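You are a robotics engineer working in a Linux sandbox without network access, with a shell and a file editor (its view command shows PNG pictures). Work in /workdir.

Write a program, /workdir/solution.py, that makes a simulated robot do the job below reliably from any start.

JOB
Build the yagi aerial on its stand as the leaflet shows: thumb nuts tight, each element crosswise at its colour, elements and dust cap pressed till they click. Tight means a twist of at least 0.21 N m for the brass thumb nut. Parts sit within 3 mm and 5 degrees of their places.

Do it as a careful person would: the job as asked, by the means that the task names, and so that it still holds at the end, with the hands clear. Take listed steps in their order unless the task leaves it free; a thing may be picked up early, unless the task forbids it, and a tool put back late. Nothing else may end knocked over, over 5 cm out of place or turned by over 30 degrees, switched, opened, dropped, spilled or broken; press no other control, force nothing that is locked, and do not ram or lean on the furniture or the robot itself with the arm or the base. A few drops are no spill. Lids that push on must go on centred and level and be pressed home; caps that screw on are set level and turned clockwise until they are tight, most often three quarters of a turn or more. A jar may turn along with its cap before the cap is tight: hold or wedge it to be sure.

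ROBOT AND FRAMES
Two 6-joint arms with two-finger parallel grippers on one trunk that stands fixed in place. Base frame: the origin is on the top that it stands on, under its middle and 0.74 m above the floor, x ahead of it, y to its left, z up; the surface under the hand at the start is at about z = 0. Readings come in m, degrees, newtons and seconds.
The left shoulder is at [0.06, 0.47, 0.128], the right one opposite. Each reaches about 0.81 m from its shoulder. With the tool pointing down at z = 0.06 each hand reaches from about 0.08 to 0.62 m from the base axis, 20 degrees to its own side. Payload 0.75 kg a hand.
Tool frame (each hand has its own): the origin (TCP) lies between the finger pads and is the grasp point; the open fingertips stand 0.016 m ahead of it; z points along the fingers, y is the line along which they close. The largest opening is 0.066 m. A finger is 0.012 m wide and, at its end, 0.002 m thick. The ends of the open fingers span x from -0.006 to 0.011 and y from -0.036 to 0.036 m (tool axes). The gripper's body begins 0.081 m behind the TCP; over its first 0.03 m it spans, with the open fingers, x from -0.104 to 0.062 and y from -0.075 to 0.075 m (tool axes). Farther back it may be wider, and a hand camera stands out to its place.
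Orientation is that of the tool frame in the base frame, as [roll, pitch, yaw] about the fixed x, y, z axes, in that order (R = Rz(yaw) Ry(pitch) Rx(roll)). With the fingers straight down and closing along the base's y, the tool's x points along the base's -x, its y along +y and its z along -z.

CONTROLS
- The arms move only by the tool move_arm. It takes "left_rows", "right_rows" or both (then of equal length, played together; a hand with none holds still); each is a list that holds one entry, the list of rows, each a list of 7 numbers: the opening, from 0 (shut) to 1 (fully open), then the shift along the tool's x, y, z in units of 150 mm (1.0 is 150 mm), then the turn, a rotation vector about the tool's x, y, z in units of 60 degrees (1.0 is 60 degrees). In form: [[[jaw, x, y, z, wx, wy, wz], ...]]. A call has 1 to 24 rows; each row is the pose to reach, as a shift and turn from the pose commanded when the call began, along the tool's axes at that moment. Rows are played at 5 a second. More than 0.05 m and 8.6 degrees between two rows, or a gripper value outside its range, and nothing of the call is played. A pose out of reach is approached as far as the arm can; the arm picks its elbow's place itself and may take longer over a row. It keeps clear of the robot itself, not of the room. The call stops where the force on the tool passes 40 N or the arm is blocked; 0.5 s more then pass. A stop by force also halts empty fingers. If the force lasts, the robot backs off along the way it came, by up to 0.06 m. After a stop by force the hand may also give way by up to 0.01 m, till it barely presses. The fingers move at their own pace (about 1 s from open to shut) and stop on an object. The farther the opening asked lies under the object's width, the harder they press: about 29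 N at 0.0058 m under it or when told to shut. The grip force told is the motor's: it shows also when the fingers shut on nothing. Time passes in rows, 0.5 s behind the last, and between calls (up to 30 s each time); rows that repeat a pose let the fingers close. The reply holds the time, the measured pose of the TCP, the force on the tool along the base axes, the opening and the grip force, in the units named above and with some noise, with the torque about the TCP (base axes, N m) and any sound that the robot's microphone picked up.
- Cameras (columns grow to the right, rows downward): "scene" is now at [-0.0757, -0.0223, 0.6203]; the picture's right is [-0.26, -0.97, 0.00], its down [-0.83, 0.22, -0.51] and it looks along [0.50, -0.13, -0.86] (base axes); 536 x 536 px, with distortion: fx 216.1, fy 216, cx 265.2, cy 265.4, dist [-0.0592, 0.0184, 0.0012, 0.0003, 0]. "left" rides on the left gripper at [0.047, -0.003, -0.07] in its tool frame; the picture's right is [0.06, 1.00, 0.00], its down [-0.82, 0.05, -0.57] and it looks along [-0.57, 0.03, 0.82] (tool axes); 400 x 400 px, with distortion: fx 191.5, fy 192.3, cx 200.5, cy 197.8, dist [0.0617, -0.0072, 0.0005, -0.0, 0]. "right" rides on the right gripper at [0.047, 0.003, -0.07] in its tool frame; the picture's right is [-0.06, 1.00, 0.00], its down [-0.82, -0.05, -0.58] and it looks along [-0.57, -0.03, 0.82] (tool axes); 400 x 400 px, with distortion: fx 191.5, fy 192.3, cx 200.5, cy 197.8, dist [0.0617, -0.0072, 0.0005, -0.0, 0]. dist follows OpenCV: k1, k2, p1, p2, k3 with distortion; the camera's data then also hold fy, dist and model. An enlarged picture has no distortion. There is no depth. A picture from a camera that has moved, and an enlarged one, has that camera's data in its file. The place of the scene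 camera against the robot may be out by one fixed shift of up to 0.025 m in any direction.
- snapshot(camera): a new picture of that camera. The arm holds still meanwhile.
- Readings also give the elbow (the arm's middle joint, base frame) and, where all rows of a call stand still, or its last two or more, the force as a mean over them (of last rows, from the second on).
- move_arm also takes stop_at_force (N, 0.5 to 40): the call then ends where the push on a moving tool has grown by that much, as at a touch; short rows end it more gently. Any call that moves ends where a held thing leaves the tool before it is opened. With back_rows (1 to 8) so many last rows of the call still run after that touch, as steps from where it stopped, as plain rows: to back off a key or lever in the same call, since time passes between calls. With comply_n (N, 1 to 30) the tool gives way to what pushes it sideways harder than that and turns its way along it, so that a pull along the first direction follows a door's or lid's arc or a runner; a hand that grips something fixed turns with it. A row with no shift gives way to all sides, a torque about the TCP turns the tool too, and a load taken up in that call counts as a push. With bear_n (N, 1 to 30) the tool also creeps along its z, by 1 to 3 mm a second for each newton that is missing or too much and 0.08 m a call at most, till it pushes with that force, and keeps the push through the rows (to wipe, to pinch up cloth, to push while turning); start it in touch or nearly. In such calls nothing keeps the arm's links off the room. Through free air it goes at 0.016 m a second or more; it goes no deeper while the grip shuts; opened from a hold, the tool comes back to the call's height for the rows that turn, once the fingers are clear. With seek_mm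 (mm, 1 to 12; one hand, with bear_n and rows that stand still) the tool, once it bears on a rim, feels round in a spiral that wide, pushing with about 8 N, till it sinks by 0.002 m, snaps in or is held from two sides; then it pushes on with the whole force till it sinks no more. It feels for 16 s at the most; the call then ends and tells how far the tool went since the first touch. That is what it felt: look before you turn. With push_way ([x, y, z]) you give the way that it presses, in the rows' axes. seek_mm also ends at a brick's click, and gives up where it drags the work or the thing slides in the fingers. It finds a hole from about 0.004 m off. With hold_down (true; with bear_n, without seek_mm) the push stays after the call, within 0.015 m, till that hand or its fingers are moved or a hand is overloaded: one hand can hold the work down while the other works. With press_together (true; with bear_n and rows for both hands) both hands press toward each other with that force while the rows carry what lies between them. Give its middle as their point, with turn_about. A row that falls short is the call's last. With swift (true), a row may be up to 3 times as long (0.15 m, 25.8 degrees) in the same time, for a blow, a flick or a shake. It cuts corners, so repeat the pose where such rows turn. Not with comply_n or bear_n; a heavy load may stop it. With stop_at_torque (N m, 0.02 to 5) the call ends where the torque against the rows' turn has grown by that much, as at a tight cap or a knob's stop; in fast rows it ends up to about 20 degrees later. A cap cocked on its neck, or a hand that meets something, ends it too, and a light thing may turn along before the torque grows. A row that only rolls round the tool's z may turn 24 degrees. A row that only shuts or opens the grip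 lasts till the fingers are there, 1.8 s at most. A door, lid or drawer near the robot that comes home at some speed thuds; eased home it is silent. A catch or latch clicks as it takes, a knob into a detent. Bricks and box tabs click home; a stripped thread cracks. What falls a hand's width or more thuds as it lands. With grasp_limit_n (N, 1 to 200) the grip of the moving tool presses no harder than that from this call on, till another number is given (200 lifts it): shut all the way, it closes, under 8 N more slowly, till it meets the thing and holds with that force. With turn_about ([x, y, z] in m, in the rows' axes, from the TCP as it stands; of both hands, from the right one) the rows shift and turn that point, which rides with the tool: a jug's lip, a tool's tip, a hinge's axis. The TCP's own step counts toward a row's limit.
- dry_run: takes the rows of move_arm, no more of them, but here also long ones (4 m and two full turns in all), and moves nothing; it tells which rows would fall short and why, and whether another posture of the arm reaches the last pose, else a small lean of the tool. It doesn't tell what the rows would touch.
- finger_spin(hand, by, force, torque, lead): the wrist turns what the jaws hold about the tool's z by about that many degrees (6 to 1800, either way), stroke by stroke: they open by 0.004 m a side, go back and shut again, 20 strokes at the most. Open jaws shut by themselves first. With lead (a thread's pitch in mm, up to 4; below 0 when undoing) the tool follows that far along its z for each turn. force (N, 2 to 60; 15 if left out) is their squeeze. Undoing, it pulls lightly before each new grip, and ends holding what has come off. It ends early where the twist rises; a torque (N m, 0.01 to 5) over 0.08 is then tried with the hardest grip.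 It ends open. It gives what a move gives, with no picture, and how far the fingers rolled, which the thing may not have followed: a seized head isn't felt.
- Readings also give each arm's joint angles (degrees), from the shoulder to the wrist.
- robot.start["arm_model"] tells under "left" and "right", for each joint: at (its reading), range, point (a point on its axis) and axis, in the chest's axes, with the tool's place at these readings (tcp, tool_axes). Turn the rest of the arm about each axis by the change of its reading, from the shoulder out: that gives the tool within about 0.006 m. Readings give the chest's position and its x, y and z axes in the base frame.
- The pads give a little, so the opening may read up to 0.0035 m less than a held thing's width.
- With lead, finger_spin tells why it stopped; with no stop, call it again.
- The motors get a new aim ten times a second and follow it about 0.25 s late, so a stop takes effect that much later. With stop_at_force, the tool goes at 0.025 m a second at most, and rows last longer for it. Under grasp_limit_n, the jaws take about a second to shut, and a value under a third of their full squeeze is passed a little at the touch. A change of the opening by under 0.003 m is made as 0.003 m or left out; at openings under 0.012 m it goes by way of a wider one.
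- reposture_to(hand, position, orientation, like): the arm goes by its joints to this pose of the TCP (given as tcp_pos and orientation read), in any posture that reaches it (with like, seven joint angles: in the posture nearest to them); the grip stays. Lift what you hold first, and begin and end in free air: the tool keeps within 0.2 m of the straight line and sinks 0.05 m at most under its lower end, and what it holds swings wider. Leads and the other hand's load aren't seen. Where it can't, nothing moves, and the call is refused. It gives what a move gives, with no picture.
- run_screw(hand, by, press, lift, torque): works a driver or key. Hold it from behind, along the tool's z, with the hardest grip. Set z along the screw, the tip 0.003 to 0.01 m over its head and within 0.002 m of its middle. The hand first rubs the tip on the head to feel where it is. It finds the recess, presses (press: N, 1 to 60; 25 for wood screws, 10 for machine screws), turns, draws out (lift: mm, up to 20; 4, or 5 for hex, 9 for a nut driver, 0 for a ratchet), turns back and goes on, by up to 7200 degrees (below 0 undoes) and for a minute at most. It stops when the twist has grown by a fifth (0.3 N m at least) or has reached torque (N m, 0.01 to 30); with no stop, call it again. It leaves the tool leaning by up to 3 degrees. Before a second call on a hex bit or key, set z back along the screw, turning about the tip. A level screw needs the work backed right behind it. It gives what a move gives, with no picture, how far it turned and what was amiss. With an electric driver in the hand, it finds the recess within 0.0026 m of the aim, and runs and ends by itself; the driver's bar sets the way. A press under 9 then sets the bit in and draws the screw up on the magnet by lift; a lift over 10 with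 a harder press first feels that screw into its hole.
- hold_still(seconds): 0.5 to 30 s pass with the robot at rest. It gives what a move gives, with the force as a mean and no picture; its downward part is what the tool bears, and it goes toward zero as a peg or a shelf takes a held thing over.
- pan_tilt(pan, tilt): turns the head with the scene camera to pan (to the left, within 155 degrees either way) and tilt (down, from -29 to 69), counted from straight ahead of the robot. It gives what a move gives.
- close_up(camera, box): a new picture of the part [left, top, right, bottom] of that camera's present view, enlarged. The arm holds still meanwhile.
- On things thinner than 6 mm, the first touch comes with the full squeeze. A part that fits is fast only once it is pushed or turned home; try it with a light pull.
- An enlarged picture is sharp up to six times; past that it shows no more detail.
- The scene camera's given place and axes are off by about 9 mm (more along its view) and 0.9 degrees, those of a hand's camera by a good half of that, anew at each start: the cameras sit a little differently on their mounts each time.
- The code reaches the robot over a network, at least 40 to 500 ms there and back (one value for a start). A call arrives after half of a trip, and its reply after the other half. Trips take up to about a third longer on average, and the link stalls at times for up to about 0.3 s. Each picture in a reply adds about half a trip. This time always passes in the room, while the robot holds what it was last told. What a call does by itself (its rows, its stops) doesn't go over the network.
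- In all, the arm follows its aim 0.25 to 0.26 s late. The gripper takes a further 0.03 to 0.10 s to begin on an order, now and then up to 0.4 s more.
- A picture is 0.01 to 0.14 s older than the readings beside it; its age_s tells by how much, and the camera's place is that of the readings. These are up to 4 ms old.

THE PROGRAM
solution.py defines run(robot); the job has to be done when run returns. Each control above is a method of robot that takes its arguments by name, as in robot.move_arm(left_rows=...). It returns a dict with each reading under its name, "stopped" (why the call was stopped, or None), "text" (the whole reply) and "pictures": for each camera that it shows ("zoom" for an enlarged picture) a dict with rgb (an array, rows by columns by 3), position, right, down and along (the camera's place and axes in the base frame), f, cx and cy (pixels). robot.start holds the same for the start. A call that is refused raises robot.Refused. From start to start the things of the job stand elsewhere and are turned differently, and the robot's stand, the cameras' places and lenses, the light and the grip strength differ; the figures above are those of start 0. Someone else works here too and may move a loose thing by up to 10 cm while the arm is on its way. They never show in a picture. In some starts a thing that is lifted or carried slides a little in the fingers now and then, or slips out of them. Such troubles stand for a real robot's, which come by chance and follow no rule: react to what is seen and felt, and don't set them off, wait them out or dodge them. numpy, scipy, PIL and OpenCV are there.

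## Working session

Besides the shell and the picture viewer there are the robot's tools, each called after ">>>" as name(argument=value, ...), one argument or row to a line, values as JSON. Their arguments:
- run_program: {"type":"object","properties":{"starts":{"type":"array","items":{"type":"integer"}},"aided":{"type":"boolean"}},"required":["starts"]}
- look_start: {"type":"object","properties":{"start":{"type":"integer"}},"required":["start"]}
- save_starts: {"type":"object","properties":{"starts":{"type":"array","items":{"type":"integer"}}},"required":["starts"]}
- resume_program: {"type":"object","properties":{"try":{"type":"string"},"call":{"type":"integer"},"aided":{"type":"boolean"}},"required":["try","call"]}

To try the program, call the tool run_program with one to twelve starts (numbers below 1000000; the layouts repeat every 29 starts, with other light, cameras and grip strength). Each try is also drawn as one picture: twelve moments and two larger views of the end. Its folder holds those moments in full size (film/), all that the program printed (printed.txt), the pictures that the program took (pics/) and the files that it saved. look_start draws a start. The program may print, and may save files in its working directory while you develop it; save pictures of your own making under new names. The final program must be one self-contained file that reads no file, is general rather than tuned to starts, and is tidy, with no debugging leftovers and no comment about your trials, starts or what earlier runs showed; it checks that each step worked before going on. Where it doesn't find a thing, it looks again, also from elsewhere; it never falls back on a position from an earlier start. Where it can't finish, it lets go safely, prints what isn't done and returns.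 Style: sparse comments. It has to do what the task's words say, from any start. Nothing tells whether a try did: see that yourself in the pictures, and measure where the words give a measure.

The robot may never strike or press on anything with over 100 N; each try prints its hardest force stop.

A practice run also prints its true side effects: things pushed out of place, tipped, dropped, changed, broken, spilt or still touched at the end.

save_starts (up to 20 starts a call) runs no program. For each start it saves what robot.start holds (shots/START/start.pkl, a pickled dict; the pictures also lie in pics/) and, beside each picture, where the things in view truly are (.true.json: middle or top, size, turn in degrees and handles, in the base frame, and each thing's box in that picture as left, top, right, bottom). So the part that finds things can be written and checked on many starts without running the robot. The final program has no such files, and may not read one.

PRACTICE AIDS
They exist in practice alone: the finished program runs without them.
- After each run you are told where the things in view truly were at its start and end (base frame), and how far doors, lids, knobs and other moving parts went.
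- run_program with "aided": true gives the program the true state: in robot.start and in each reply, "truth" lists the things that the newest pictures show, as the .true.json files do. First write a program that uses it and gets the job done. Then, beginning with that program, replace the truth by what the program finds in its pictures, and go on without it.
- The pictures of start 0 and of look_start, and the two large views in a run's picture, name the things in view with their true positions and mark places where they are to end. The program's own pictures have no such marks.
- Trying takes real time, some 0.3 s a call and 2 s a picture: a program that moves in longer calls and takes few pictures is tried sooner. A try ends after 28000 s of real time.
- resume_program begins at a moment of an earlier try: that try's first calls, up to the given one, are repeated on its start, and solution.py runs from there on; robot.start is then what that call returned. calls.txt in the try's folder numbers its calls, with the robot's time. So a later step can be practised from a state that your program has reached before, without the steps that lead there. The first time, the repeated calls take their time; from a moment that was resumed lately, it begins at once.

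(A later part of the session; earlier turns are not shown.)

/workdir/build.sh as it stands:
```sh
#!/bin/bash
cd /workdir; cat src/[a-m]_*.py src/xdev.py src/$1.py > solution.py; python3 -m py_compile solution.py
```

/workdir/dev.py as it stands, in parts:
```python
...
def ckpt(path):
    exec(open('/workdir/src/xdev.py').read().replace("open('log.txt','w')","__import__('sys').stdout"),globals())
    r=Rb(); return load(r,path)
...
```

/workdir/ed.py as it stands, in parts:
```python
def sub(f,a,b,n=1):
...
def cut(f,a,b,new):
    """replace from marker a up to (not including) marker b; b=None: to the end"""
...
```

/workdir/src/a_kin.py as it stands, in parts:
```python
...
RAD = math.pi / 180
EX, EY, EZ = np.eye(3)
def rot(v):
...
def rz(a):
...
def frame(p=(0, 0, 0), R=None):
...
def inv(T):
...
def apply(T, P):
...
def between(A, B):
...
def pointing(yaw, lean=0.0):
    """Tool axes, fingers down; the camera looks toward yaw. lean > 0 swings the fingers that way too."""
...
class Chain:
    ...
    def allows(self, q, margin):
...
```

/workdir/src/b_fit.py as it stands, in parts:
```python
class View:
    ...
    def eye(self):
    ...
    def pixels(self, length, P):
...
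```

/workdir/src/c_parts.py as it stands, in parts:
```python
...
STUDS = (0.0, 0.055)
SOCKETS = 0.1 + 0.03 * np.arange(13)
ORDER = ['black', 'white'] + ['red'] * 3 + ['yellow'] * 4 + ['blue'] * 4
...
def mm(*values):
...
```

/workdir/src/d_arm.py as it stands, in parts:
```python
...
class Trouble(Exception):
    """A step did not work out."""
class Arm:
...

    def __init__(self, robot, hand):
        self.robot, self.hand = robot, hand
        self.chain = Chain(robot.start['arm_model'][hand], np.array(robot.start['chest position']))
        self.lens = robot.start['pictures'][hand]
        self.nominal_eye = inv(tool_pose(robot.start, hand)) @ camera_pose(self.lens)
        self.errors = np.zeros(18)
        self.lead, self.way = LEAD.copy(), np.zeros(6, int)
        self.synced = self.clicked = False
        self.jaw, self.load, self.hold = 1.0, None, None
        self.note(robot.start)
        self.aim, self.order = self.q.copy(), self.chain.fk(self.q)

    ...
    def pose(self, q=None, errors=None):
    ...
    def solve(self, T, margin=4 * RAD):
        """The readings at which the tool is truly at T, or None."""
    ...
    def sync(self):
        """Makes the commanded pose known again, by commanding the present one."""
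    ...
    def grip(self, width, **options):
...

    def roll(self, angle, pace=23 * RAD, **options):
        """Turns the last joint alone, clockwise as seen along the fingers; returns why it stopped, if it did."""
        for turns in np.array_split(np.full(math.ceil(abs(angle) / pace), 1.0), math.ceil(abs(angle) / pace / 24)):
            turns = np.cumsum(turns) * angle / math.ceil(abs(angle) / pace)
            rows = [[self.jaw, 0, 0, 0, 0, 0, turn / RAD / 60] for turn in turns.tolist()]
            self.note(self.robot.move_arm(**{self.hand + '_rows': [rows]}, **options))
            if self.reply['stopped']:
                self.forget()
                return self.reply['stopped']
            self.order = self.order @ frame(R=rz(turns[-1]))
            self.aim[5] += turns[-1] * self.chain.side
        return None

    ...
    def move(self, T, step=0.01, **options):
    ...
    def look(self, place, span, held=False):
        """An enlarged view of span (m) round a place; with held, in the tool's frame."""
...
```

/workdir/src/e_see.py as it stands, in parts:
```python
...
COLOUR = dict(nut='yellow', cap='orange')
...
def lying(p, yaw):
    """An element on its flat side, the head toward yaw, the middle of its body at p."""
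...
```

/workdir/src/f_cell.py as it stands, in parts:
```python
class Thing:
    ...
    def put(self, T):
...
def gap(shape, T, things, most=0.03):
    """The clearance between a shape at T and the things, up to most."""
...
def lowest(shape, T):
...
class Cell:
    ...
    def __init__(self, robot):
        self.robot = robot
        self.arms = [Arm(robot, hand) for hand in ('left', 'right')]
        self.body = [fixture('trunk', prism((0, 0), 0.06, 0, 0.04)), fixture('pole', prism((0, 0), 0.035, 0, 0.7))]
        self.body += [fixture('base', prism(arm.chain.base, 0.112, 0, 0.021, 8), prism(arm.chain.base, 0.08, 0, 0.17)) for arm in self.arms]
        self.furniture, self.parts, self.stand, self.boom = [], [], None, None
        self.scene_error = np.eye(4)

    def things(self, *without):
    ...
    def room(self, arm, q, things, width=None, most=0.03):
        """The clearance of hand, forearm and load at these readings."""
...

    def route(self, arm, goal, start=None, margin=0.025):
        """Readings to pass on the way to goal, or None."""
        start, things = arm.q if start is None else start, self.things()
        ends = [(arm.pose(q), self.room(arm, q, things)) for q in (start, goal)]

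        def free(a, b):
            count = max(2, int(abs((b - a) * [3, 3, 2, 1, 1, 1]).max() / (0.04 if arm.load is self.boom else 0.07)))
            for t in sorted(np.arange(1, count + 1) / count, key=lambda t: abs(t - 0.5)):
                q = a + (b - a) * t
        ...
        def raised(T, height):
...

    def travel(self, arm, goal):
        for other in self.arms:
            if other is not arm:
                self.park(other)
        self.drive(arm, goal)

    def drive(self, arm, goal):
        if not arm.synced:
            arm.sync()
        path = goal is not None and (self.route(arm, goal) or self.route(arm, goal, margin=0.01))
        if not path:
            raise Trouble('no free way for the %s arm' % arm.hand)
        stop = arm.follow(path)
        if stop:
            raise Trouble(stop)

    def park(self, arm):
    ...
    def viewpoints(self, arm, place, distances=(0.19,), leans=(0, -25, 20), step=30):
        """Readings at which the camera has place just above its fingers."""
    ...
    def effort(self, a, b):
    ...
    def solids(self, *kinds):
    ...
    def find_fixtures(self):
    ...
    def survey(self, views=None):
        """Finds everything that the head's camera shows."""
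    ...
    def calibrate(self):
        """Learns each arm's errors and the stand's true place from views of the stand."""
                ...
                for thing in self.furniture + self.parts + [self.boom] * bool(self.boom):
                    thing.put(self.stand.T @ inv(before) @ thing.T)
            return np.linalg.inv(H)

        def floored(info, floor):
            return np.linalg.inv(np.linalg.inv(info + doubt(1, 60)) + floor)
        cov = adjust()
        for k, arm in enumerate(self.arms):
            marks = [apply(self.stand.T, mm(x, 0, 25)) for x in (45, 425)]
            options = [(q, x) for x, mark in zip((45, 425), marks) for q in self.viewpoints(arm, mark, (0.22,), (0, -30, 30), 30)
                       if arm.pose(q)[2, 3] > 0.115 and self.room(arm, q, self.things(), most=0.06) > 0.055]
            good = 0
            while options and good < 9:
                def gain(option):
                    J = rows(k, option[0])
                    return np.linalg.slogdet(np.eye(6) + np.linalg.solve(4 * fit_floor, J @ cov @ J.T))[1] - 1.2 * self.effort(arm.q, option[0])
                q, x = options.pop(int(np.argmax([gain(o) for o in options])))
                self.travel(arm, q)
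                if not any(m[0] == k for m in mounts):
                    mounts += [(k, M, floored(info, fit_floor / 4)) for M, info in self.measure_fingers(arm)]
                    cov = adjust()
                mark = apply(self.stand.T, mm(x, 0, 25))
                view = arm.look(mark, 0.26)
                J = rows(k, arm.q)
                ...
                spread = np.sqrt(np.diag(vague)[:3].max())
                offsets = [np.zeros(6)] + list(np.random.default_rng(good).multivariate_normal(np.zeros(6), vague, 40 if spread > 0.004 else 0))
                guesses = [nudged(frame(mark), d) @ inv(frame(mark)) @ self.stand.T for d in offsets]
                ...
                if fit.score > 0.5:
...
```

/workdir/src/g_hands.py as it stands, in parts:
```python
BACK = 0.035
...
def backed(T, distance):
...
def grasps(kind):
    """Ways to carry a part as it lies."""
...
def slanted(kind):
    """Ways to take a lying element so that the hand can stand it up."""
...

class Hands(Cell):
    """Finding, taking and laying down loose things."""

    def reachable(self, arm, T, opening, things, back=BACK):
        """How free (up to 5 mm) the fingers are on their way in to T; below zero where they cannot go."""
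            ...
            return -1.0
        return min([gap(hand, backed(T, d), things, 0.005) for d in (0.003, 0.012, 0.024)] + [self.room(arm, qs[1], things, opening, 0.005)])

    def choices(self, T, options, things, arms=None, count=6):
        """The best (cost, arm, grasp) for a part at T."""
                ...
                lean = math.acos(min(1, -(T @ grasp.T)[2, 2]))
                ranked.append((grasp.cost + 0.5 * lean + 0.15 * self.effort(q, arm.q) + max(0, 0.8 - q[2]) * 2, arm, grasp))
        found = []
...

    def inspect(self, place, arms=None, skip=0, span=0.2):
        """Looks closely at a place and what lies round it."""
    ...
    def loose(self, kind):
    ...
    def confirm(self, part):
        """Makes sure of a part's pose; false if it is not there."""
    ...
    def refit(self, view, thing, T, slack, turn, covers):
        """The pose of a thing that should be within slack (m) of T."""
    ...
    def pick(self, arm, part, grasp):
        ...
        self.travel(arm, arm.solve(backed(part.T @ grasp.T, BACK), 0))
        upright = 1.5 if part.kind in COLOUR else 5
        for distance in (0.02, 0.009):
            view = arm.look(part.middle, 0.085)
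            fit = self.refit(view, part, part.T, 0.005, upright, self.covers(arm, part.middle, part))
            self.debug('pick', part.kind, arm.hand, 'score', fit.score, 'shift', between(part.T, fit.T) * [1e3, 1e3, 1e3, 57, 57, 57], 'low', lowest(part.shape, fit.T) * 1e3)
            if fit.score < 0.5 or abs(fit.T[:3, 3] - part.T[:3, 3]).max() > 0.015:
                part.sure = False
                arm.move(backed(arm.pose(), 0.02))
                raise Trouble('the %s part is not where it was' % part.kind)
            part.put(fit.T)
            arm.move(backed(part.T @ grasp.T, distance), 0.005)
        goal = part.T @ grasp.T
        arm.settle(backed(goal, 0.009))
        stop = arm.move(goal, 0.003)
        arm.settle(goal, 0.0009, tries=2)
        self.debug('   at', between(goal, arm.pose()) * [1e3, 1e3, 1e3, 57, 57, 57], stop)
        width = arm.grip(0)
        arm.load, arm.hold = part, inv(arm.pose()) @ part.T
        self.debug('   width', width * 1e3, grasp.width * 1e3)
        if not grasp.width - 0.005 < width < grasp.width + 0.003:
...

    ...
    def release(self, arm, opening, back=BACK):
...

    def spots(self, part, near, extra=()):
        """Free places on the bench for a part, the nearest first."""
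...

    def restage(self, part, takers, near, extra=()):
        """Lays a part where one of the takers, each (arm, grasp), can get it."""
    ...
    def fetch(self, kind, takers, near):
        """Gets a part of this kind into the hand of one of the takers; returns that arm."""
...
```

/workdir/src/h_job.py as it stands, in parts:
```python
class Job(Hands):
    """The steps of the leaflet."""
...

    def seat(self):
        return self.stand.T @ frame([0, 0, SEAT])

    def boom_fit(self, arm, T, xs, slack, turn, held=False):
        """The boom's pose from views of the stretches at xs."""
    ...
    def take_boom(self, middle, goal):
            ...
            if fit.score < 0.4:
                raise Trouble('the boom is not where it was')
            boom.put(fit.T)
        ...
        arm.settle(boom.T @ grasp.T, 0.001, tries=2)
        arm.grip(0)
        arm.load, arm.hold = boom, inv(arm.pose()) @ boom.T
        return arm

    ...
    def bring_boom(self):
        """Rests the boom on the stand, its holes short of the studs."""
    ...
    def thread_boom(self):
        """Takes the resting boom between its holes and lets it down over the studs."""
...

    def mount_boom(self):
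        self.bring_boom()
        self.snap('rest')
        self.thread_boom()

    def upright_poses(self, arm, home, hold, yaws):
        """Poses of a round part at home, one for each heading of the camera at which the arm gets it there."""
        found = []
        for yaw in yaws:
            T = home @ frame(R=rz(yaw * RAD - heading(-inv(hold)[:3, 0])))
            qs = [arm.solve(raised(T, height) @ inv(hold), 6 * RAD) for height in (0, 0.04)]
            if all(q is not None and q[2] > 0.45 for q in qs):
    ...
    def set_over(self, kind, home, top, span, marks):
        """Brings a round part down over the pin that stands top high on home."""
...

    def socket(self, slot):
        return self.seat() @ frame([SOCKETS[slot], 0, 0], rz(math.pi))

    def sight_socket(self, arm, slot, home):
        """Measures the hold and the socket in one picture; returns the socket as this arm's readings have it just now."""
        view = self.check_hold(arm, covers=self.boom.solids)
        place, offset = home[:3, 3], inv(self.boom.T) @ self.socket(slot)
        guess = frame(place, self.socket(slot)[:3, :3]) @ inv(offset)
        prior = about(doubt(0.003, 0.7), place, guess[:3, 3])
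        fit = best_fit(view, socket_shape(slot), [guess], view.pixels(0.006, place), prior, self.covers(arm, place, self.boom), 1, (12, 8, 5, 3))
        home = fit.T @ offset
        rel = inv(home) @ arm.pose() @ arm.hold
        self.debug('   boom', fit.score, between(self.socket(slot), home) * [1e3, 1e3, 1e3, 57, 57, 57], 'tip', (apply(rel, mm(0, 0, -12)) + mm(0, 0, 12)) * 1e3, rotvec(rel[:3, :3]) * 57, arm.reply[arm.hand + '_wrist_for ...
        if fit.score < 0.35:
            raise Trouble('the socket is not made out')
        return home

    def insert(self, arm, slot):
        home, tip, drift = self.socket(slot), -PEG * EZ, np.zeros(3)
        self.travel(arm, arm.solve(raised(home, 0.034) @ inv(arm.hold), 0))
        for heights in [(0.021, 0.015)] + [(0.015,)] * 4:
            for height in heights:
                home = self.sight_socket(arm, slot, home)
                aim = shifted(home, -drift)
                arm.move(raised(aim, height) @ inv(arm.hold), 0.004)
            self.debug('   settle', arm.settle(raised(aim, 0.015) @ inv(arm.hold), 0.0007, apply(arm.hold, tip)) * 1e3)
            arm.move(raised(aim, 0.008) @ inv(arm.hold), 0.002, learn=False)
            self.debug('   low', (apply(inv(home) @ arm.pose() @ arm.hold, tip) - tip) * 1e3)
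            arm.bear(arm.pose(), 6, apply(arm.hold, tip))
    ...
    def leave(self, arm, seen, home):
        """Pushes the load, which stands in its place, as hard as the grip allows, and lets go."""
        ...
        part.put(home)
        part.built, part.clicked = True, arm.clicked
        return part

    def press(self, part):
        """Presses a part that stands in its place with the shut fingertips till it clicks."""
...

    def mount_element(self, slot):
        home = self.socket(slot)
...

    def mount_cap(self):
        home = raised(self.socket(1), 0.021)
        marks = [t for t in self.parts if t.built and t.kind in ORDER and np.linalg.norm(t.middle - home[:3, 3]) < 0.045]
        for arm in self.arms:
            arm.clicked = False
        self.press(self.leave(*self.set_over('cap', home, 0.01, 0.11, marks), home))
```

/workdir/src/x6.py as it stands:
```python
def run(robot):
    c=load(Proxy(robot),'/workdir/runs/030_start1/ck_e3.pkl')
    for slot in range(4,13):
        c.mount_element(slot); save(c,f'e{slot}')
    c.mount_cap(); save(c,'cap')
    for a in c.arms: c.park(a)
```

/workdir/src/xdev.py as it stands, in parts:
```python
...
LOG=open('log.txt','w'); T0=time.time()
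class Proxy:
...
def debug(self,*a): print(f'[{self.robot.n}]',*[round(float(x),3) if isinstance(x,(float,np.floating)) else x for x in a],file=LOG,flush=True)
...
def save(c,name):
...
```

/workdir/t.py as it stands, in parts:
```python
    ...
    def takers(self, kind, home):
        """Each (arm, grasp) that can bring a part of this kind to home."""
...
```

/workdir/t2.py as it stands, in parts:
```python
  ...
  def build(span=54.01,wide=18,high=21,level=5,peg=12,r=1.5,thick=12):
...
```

View /workdir/v/a.png

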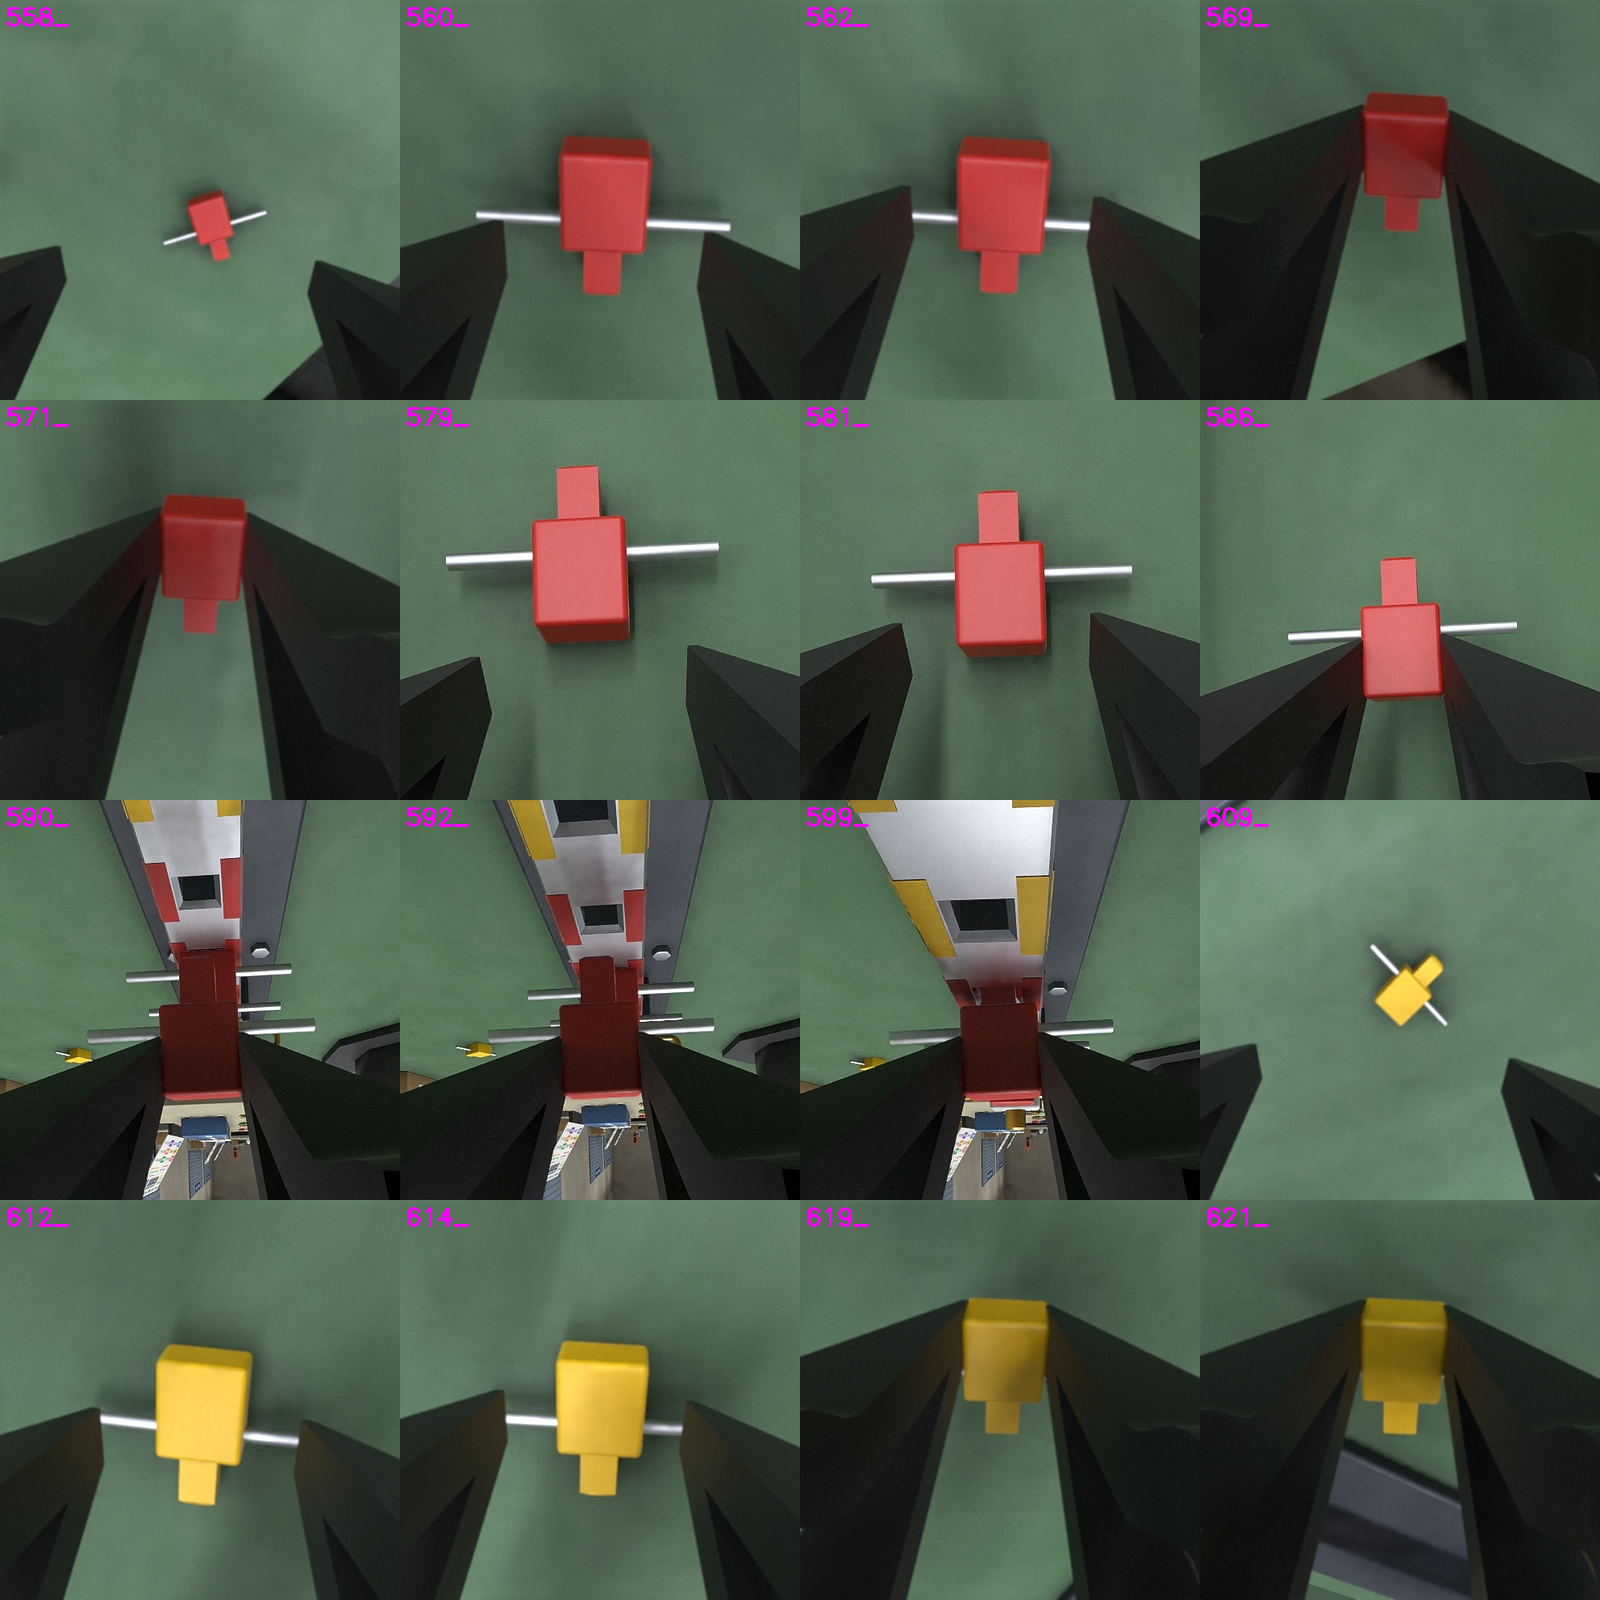

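```bash
cd /workdir && cat > t1.py <<'EOF'
from dev import *
c=ckpt('runs/031_start1/ck_e4.pkl'); c.robot.n=0
part=min(c.loose('yellow'),key=lambda t:np.linalg.norm(t.middle[:2]-[.17,.146]))
part.put(lying(np.array([.205,0,.006]),(180-30)*RAD)); print(part.T[:3,3])
for yaw in range(0,360,30):
    part.put(lying(np.array([.205,0,.006]),yaw*RAD))
    if abs(part.T[0,3]-.21366)<.001 and abs(part.T[1,3]-.005)<.001: break
print(yaw)
tk=c.takers('yellow',c.socket(5)); print([(a.hand,g.cost) for a,g in tk])
arm=c.arms[1]
ch=c.choices(part.T,[g for a,g in tk if a is arm],c.things(part),[arm],1); print(ch)
g=ch[0][2]; arm.width=g.opening
q=arm.solve(backed(part.T@g.T,BACK),0); print(q/RAD)
for t in c.things():
    r=c.room(arm,q,[t])
    if r<.03: print(t.kind,r)
t=time.time()
for k in range(100): c.room(arm,q,c.things())
print((time.time()-t)*10,'ms')
for h in np.arange(0,.2,.02):
    qq=arm.solve(raised(arm.pose(q),h),RAD); print(h,None if qq is None else (qq/RAD,c.room(arm,qq,c.things())))
print(arm.chain.lo/RAD,arm.chain.hi/RAD,arm.chain.base)
for t in c.furniture: print(t.lo,t.hi)
EOF
python3 t1.py; grep -E "errors|resid|cal " runs/023_start1/log.txt | cut -c1-400
```

```text
[ 0.21 -0.    0.01]
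210
[('right', 0), ('right', 0.3), ('right', 0.3)]
[(0.6372707256096718, <dev.Arm object at 0x7fa01aa44910>, <dev.Grasp object at 0x7fa01aa3c510>)]
[ 89.69  20.1  110.47 -55.27  42.21 -80.76]
trunk 0.012544460997080252
pole 0.007356691660172901
base 0.02861153353808423
base 0.02861153353808423
furniture 0.02861153353808423
furniture 0.02861153353808423
furniture 0.02861153353808423
furniture 0.02861153353808423
furniture 0.02861153353808423
stand 0.02861153353808423
boom 0.02861153353808423
yellow 0.02861153353808423
red 0.02861153353808423
blue 0.02861153353808423
blue 0.02861153353808423
cap 0.02861153353808423
red 0.02861153353808423
blue 0.02861153353808423
nut 0.02861153353808423
red 0.02861153353808423
yellow 0.02861153353808423
blue 0.02861153353808423
yellow 0.02861153353808423
white 0.02861153353808423
yellow 0.017297567084723464
nut 0.02861153353808423
black 0.02861153353808423
0.32750844955444336 ms
0.0 (array([ 89.69,  20.1 , 110.47, -55.27,  42.21, -80.76]), np.float64(0.007356697402669851))
0.02 (array([ 89.69,  17.73, 109.49, -52.35,  44.14, -84.76]), np.float64(0.007356697300858014))
0.04 (array([ 89.69,  15.53, 108.27, -49.67,  46.24, -88.55]), np.float64(0.007356697100248763))
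0.06 (array([ 89.69,  13.54, 106.8 , -47.24,  48.49, -92.12]), np.float64(0.007356696829370166))
0.08 (array([ 89.69,  11.74, 105.08, -45.06,  50.87, -95.49]), np.float64(0.007356696518086639))
0.1 (array([ 89.69,  10.16, 103.12, -43.11,  53.37, -98.66]), np.float64(0.007356696194429926))
0.12 (array([  89.69,    8.79,  100.91,  -41.37,   55.98, -101.65]), np.float64(0.007356695882227357))
0.14 (array([  89.69,    7.65,   98.45,  -39.84,   58.68, -104.49]), np.float64(0.007356695599601157))
0.16 (array([  89.69,    6.73,   95.73,  -38.49,   61.46, -107.18]), np.float64(0.00735669535828519))
0.18 (array([  89.69,    6.04,   92.74,  -37.31,   64.32, -109.76]), np.float64(0.007356695163634394))
[-175. -104.    2. -175. -105. -175.] [175.  70. 178. 175. 126. 175.] [ 0.06 -0.47  0.13]
[ 0.48 -0.25 -0.  ] [0.78 0.21 0.27]
[ 0.63  0.52 -0.  ] [0.94 0.67 0.11]
[0.26 0.38 0.  ] [0.33 0.58 0.02]
[ 0.26 -0.41  0.  ] [ 0.32 -0.18  0.02]
[ 0.61 -0.62 -0.  ] [ 0.92 -0.34  0.11]
[26] cal left 45 score 0.65 spread 34.739 miss [ 19.18 -18.63   8.16]
[28] cal left 425 score 0.768 spread 15.343 miss [0.22 0.05 7.32]
[30] cal left 45 score 0.657 spread 2.441 miss [-2.44 -0.96  0.35]
[32] cal left 425 score 0.695 spread 1.612 miss [ 0.32  0.71 -2.84]
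[34] cal left 425 score 0.658 spread 0.906 miss [0.11 1.54 1.51]
[36] cal left 45 score 0.685 spread 0.94 miss [-0.69 -0.38  0.27]
[38] cal left 45 score 0.662 spread 0.849 miss [-0.18 -0.16 -0.27]
[40] cal left 45 score 0.591 spread 0.804 miss [-0.48 -0.46  0.41]
[42] cal left 45 score 0.661 spread 0.783 miss [-0.68 -0.23 -0.63]
[50] cal right 425 score 0.792 spread 19.086 miss [-14.96  -3.09   2.27]
[52] cal right 425 score 0.767 spread 3.712 miss [-0.59  3.02 -0.13]
[54] cal right 425 score 0.783 spread 1.673 miss [ 1.15 -2.43 -3.22]
[56] cal right 425 score 0.684 spread 1.681 miss [-0.85 -0.06  0.98]
[58] cal right 425 score 0.705 spread 0.892 miss [-0.56 -1.11  0.78]
[60] cal right 425 score 0.743 spread 0.889 miss [-0.95 -0.29 -0.11]
[62] cal right 425 score 0.755 spread 0.92 miss [-0.49 -0.03 -0.5 ]
[64] cal right 425 score 0.755 spread 0.937 miss [-1.08  0.76  3.  ]
[66] cal right 425 score 0.761 spread 0.885 miss [-1.19 -1.59  2.13]
[66] errors [array([ 1.55,  0.36, -0.67, -2.99, -2.25, -2.08,  0.  ,  0.01, -0.01,  0.29,  0.06,  0.  ,  1.12,  4.2 , -2.16,  0.14, -0.65,  0.06]), array([ 0.08,  0.36, -0.15, -0.85, -0.16,  1.33,  0.  , -0.06,  0.01,  0.17,  0.32, -0.  , -7.05,  4.58,  9.07, -0.03, -0.12, -0.44])] [298.71 329.02   0.04]
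[66] resid [1.02 1.31 0.96 0.25 0.25 0.12]
[66] CHECKPOINT cal calls 66 clock 101.0 real 70 cpu 7
```

```bash
cd /workdir && cat > t.py <<'EOF'
from ed import *
cut('f_cell.py','    def route(','    def travel(','''    def route(self, arm, goal, start=None):
        """Readings to pass on the way to goal, or None."""
        start, things = arm.q if start is None else start, self.things()
        ends = [(arm.pose(q), self.room(arm, q, things)) for q in (start, goal)]

        def free(a, b, margin=0.025):
            count = max(2, int(abs((b - a) * [3, 3, 2, 1, 1, 1]).max() / (0.04 if arm.load is self.boom else 0.07)))
            for t in sorted(np.arange(1, count + 1) / count, key=lambda t: abs(t - 0.5)):
                q = a + (b - a) * t
                T = arm.pose(q)
                need = min([margin] + [room - 0.002 + 10 * margin * np.linalg.norm(T[:3, 3] - U[:3, 3]) for U, room in ends])
                if self.room(arm, q, things) < need:
                    return False
            return True

        def above(T, height):
            qs = (arm.solve(frame([*(T[:2, 3] + (arm.chain.base[:2] - T[:2, 3]) * k), max(height, T[2, 3])], T[:3, :3]), RAD) for k in (0, 0.15))
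            return next((q for q in qs if q is not None), None)

        def ways():
            yield []
            for height in (0.11, 0.17, 0.24):
                up, over = (above(T, height) for T, _ in ends)
                yield from ([up], [over], [up, over])
            up, over = (above(T, 0.15) for T, _ in ends)
            for x, y, z in itertools.product((0.29, 0.25, 0.32), (0.15, 0.3, 0.0), (0.17, 0.23)):
                middle = arm.solve(frame([x, y * np.sign(arm.chain.base[1]), z], pointing(0)), 0)
                if middle is not None:
                    turn = [np.r_[middle[:5], q[5]] for q in (start, goal)]
                    yield from ([up, *turn, over], [up, turn[0], over], [up, turn[1], over])
        for way in ways():
            path = [start] + [q for q in way if q is not None] + [goal]
            if all(free(a, b) for a, b in zip(path, path[1:])):
                return path[1:]
        for margin in (0.022, 0.012):
            path = self.explore(arm, start, goal, functools.partial(free, margin=margin))
            if path:
                return path
        return None

    def explore(self, arm, start, goal, free):
        """Grows a tree of free moves from either end till the two meet."""
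        trees = [[start]], [[goal]]
        for k in range(1200):
            mine, other = trees[k % 2], trees[1 - k % 2]
            branch = mine[-self.dice.integers(min(len(mine), 8)) - 1] if k % 4 < 2 else mine[self.dice.integers(len(mine))]
            q = branch[-1] + self.dice.normal(0, [0.2, 0.15, 0.2, 0.3, 0.3, 0.6]) * self.dice.uniform(0.1, 1.3)
            if arm.chain.allows(q, 0.1) and q[4] > 0.3 and q[2] > 0.35 and abs(q[3]) < 2.4 and free(branch[-1], q):
                mine.append(branch + [q])
                nearest = min(other, key=lambda b: self.effort(b[-1], q))
                if free(q, nearest[-1]):
                    path, short = (mine[-1] + nearest[::-1])[::1 - 2 * (k % 2)], [0]
                    while short[-1] < len(path) - 1:
                        at = short[-1]
                        short.append(next(j for j in range(len(path) - 1, at, -1) if j == at + 1 or free(path[at], path[j])))
                    return [path[j] for j in short[1:]]
        return None

''')
sub('f_cell.py',"(self.route(arm, goal) or self.route(arm, goal, margin=0.01))","self.route(arm, goal)")
sub('f_cell.py',"        self.scene_error = np.eye(4)\n","        self.scene_error, self.dice = np.eye(4), np.random.default_rng(0)\n")
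sub('f_cell.py',"list(np.random.default_rng(good).multivariate_normal","list(self.dice.multivariate_normal")
sub('f_cell.py',"""            marks = [apply(self.stand.T, mm(x, 0, 25)) for x in (45, 425)]
            options = [(q, x) for x, mark in zip((45, 425), marks) for q in self.viewpoints(arm, mark, (0.22,), (0, -30, 30), 30)
""","""            options = [(q, x) for x in (45, 130, 425) for q in self.viewpoints(arm, apply(self.stand.T, mm(x, 0, 25)), (0.22,), (0, -30, 30, -50), 30)
""")
sub('f_cell.py',"good < 9:","good < 10:")
sub('g_hands.py',"""class Hands(Cell):
    \"\"\"Finding, taking and laying down loose things.\"\"\"
""","""def levelled(part, T):
    \"\"\"The nearest pose in which a part lies flat, and the angle to it.\"\"\"
    turn = np.cross(-T[:3, 0] if part.kind in ORDER else T[:3, 2], EZ)
    middle = frame(apply(T, part.shape.solids[0].corners.mean(0)))
    return middle @ frame(R=rot(turn)) @ inv(middle) @ T, np.linalg.norm(turn)


class Hands(Cell):
    \"\"\"Finding, taking and laying down loose things.\"\"\"

    def __init__(self, robot):
        super().__init__(robot)
        self.lost, self.failures = [], 0
""")
sub('g_hands.py',"""        return min([gap(hand, backed(T, d), things, 0.005) for d in (0.003, 0.012, 0.024)] + [self.room(arm, qs[1], things, opening, 0.005)])""",
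"""        tall = self.room(arm, qs[1], [t for t in things if t.hi[2] > 0.1], opening, 0.02) / 4
        return min([gap(hand, backed(T, d), things, 0.005) for d in (0.003, 0.012, 0.024)] + [self.room(arm, qs[1], things, opening, 0.005), tall])""")
sub('g_hands.py',"""                ranked.append((grasp.cost + 0.5 * lean + 0.15 * self.effort(q, arm.q) + max(0, 0.8 - q[2]) * 2, arm, grasp))""",
"""                whim = self.dice.uniform(0, 0.7) * self.failures
                ranked.append((grasp.cost + 0.5 * lean + 0.15 * self.effort(q, arm.q) + max(0, 0.8 - q[2]) * 2 + whim, arm, grasp))""")
cut('g_hands.py','        upright = 1.5 if','        goal = part.T @ grasp.T','''        for distance in (0.02, 0.009):
            view, covers = arm.look(part.middle, 0.085), self.covers(arm, part.middle, part)
            fit = self.refit(view, part, part.T, 0.005, 1.5 if part.kind in COLOUR else 5, covers)
            self.debug('pick', part.kind, arm.hand, 'score', fit.score, 'shift', between(part.T, fit.T) * [1e3, 1e3, 1e3, 57, 57, 57], 'low', lowest(part.shape, fit.T) * 1e3)
            if fit.score < 0.48 or abs(fit.T[:3, 3] - part.T[:3, 3]).max() > 0.016:
                part.sure = False
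                arm.move(backed(arm.pose(), 0.02))
                raise Trouble('the %s part is not where it was' % part.kind)
            flat, tilt = levelled(part, fit.T)
            if tilt < 6 * RAD:
                fit = self.refit(view, part, flat, 0.002, (0.1, 0.1, 3), covers)
            part.put(fit.T)
            arm.move(backed(part.T @ grasp.T, distance), 0.005)
''')
sub('g_hands.py',"""        width = arm.grip(0)
        arm.load, arm.hold = part, inv(arm.pose()) @ part.T
""","""        width = arm.take(part)
""")
sub('d_arm.py',"    def roll(self","""    def take(self, thing):
        self.grip(0)
        self.load, self.hold, self.origin = thing, inv(self.pose()) @ thing.T, self.pose()
        return self.width

    def roll(self""")
sub('d_arm.py',"self.jaw, self.load, self.hold = 1.0, None, None","self.jaw, self.load, self.hold, self.origin = 1.0, None, None, None")
sub('h_job.py',"""        arm.grip(0)
        arm.load, arm.hold = boom, inv(arm.pose()) @ boom.T
""","""        arm.take(boom)
        for part in self.parts:
            part.sure &= gap(part.shape, part.T, [boom], 0.01) >= 0.01
""")
sub('g_hands.py',"    def spots(self","""    def put_back(self, arm):
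        \"\"\"Returns the load to where it was taken, or notes where it fell.\"\"\"
        load = arm.load
        if arm.grip(0) < 0.004:
            arm.load = None
            self.lost = [arm.pose()[:3, 3] * [1, 1, 0] + 0.01 * EZ]
            if load is self.boom:
                self.boom = None
            else:
                self.parts.remove(load)
            return
        T = raised(arm.origin, max(0, load.lo[2] - lowest(load.shape, arm.origin @ arm.hold)))
        self.travel(arm, arm.solve(raised(T, 0.03), 0))
        arm.move(raised(T, 0.001), 0.003)
        self.release(arm, arm.width + 0.012)

    def spots(self""")
cut('h_job.py','    def __init__','    def seat(','')
cut('h_job.py','    def mount_boom','    def upright_poses','''    def mount_boom(self):
        for _ in range(3):
            if self.boom is None:
                self.survey()
        if self.boom is None:
            raise Trouble('the boom is not to be seen')
        if np.linalg.norm(self.boom.T[:3, 3] - self.seat()[:3, 3]) > 0.06 or self.boom.T[2, 3] < 0.05:
            self.bring_boom()
        self.thread_boom()

''')
sub('h_job.py',"""                raise Trouble('the boom is not where it was')""","""                self.boom = None
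                raise Trouble('the boom is not where it was')""")
sub('h_job.py',"view.pixels(0.006, place), prior, self.covers(arm, place, self.boom)","view.pixels(0.009, place), prior, self.covers(arm, place, self.boom)")
sub('h_job.py',"    def boom_fit(","""    def socket(self, slot):
        return self.seat() @ frame([SOCKETS[slot], 0, 0], rz(math.pi))

    def home(self, kind):
        \"\"\"Where the first part of a kind belongs.\"\"\"
        return self.socket(ORDER.index(kind)) if kind in ORDER else self.seat() if kind == 'nut' else raised(self.socket(1), 0.021)

    def get_ready(self):
        for arm in self.arms:
            arm.sync()
            arm.move(raised(arm.pose(), max(0.01, 0.27 - arm.pose()[2, 3])), 0.04)
        self.find_fixtures()
        self.calibrate()
        for x in (0, 160, 320, 470):
            self.inspect(apply(self.stand.T, mm(x, 0, 10)), span=0.24)

    def clear_site(self):
        \"\"\"Moves the parts that would be hard to get at beside the finished aerial.\"\"\"
        aerial = [Thing('boom', self.seat())] + [Thing(kind, self.socket(slot)) for slot, kind in enumerate(ORDER)]
        fixed = self.body + self.furniture + [self.stand] + aerial
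        for part in sorted(self.parts, key=lambda t: -gap(t.shape, t.T, aerial, 0.11)):
            if not part.built and gap(part.shape, part.T, aerial, 0.11) < 0.11 and self.confirm(part):
                easy = any(cost < 2.5 for cost, _, _ in self.choices(part.T, grasps(part.kind), fixed, count=1))
                self.debug('site', part.kind, part.middle * 1e3, 'easy', easy)
                if not easy and self.choices(part.T, grasps(part.kind), self.things(part), count=1):
                    self.restage(part, self.takers(part.kind, self.home(part.kind)), part.middle, aerial)

    def boom_fit(""")
sub('h_job.py',"""    def socket(self, slot):
        return self.seat() @ frame([SOCKETS[slot], 0, 0], rz(math.pi))

    def sight_socket""","    def sight_socket")
sub('h_job.py',"home = raised(self.socket(1), 0.021)\n        marks","home = self.home('cap')\n        marks")
cut('h_job.py','    def mount_element','    def mount_cap','''    def standing(self, home):
        return next((t for t in self.parts if t.built and np.allclose(t.T[:3, 3], home[:3, 3])), None)

    def mount_element(self, slot):
        home = self.socket(slot)
        if not self.standing(home):
            arm = self.fetch(ORDER[slot], self.takers(ORDER[slot], home), home[:3, 3])
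            arm.clicked = False
            self.leave(arm, self.insert(arm, slot), home)
        self.press(self.standing(home))

''')
cut('h_job.py','    def mount_cap',None,'''    def mount_cap(self):
        home = self.home('cap')
        if not self.standing(home):
            for arm in self.arms:
                arm.clicked = False
            marks = [self.standing(self.socket(slot)) for slot in range(3)]
            self.leave(*self.set_over('cap', home, 0.01, 0.11, marks), home)
        self.press(self.standing(home))

    def steps(self):
        return ([('find the stand', self.get_ready), ('clear the stand', self.clear_site), ('put the boom on the studs', self.mount_boom),
                 ('clear the bench beside the boom', self.clear_site)]
                + [('tighten thumb nut %d' % (k + 1), functools.partial(self.fasten, x)) for k, x in enumerate(STUDS)]
                + [('press in element %d (%s)' % (k + 1, kind), functools.partial(self.mount_element, k)) for k, kind in enumerate(ORDER)]
                + [('press on the dust cap', self.mount_cap), ('take the hands clear', self.withdraw)])

    def withdraw(self):
        for arm in self.arms:
            if arm.load:
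                self.put_back(arm)
        for arm in self.arms:
            self.park(arm)

    def attempt(self, step, tries=6):
        \"\"\"Runs a step, again after each mishap; returns what went wrong if it never works.\"\"\"
        for self.failures in range(tries):
            try:
                for arm in self.arms:
                    if arm.load:
                        self.put_back(arm)
                return step()
            except (Trouble, self.robot.Refused) as error:
                why = str(error)
                self.debug('TROUBLE', why)
        return why


def run(robot):
    job = Job(robot)
    steps = job.steps()
    for k, (name, step) in enumerate(steps):
        why = job.attempt(step)
        if why:
            job.attempt(job.withdraw, 2)
            print('Stopped: %s. Not done: %s.' % (why, '; '.join(name for name, _ in steps[k:])))
            return
    print('The aerial is built.')
''')
sub('h_job.py',"        part.built, part.clicked = True, arm.clicked\n        return part\n","        part.built, part.clicked = True, arm.clicked\n")
open('/workdir/src/xdev.py','a').write('''
def go(c,first=0,last=99):
    steps=c.steps()
    for k,(name,step) in list(enumerate(steps))[first:last]:
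        c.debug('STEP',k,name)
        try: why=c.attempt(step)
        except Exception:
            print(traceback.format_exc(),file=LOG,flush=True); print('CRASH',k,traceback.format_exc()[-300:]); save(c,'crash'); return
        if why:
            c.debug('FAILED',k,why); print('FAILED',k,why); save(c,'fail'); return
        save(c,f's{k}')
    c.debug('DONE'); print('DONE')
''')
open('/workdir/src/x5.py','w').write("def run(robot):\n    go(Job(Proxy(robot)))\n")
open('/workdir/res.sh','w').write('''#!/bin/bash
# res.sh RUN CKPT FIRST [LAST]: build a program that resumes from a checkpoint
cd /workdir; echo "def run(robot):
    go(load(Proxy(robot),'/workdir/runs/$1/ck_$2.pkl'),$3,${4:-99})" > src/x6.py; ./build.sh x6; grep "CHECKPOINT $2 " runs/$1/log.txt
''')
EOF
python3 t.py && chmod +x res.sh && cat > t1.py <<'EOF'
from dev import *
c=ckpt('runs/031_start1/ck_e4.pkl'); c.robot.n=0
part=min(c.loose('yellow'),key=lambda t:np.linalg.norm(t.middle[:2]-[.17,.146]))
part.put(lying(np.array([.205,0,.006]),210*RAD))
arm=c.arms[1]; g=slanted('yellow')[0]; arm.width=g.opening
q=arm.solve(backed(part.T@g.T,BACK),0)
arm.q=np.array([-72, -17, 94, 0, 103, 0]) * RAD
t=time.time(); p=c.route(arm,q); print(time.time()-t, None if p is None else np.array(p)/RAD)
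print(c.reachable(arm,part.T@g.T,g.opening,c.things(part)))
EOF
python3 t1.py; ./res.sh 031_start1 e4 11
```

```text
2.623216152191162 [[ 83.69  17.4  110.39 -70.99  45.39 -83.01]
 [ 89.69  20.1  110.47 -55.27  42.21 -80.76]]
0.0018391729150432252
[545] CHECKPOINT e4 calls 545 clock 856.6 real 107 cpu 2
```

>>> resume_program(
  try="031_start1",
  call=545,
  aided=true,
)

```text
start 1: the program ran to its end; ended at 1835 s after 608 calls; force stops 2, the hardest at 40 N; side effects: none; picture: runs/032_start1/film.png
truly, at the start (base frame, m): aerial boom middle [0.378, 0.154, 0.01], turned -93.0 degrees; brass thumb nut middle [0.59, 0.279, 0.008], turned -62.0 degrees; brass thumb nut middle [0.498, 0.361, 0.008], turned -172.0 degrees; black reflector middle [0.158, 0.598, 0.006], turned -76.0 degrees; white dipole middle [0.162, 0.323, 0.008], turned -70.0 degrees; red director middle [0.208, 0.415, 0.006], turned 176.0 degrees; red director middle [0.234, 0.693, 0.006], turned 52.0 degrees; red director middle [0.32, -0.168, 0.009], turned 89.0 degrees; yellow director middle [0.47, 0.429, 0.006], turned 30.0 degrees; yellow director middle [0.166, 0.137, 0.006], turned -71.0 degrees; yellow director middle [0.366, -0.38, 0.006], turned 125.0 degrees; yellow director middle [0.208, -0.182, 0.006], turned -28.0 degrees; blue director middle [0.371, 0.616, 0.006], turned -164.0 degrees; blue director middle [0.395, -0.193, 0.006], turned 93.0 degrees; blue director middle [0.195, -0.432, 0.006], turned 70.0 degrees; blue director middle [0.401, -0.291, 0.006], turned 29.0 degrees
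truly, at the end (base frame, m): aerial boom middle [0.291, 0.1, 0.05], turned -90.0 degrees; brass thumb nut middle [0.29, 0.273, 0.068], turned 114.0 degrees; brass thumb nut middle [0.29, 0.328, 0.068], turned -146.0 degrees; black reflector middle [0.291, 0.228, 0.065], turned -90.0 degrees; white dipole middle [0.291, 0.198, 0.07], turned -89.0 degrees; red director middle [0.291, 0.168, 0.065], turned -89.0 degrees; red director middle [0.291, 0.108, 0.065], turned -89.0 degrees; red director middle [0.291, 0.138, 0.065], turned 90.0 degrees; yellow director middle [0.291, -0.012, 0.065], turned -89.0 degrees; yellow director middle [0.291, 0.078, 0.065], turned -89.0 degrees; yellow director middle [0.291, 0.018, 0.065], turned -86.0 degrees; yellow director middle [0.291, 0.048, 0.065], turned -89.0 degrees; blue director middle [0.291, -0.132, 0.065], turned -89.0 degrees; blue director middle [0.291, -0.042, 0.065], turned -89.0 degrees; blue director middle [0.291, -0.102, 0.065], turned -91.0 degrees; blue director middle [0.291, -0.072, 0.065], turned -90.0 degrees
DONE
```

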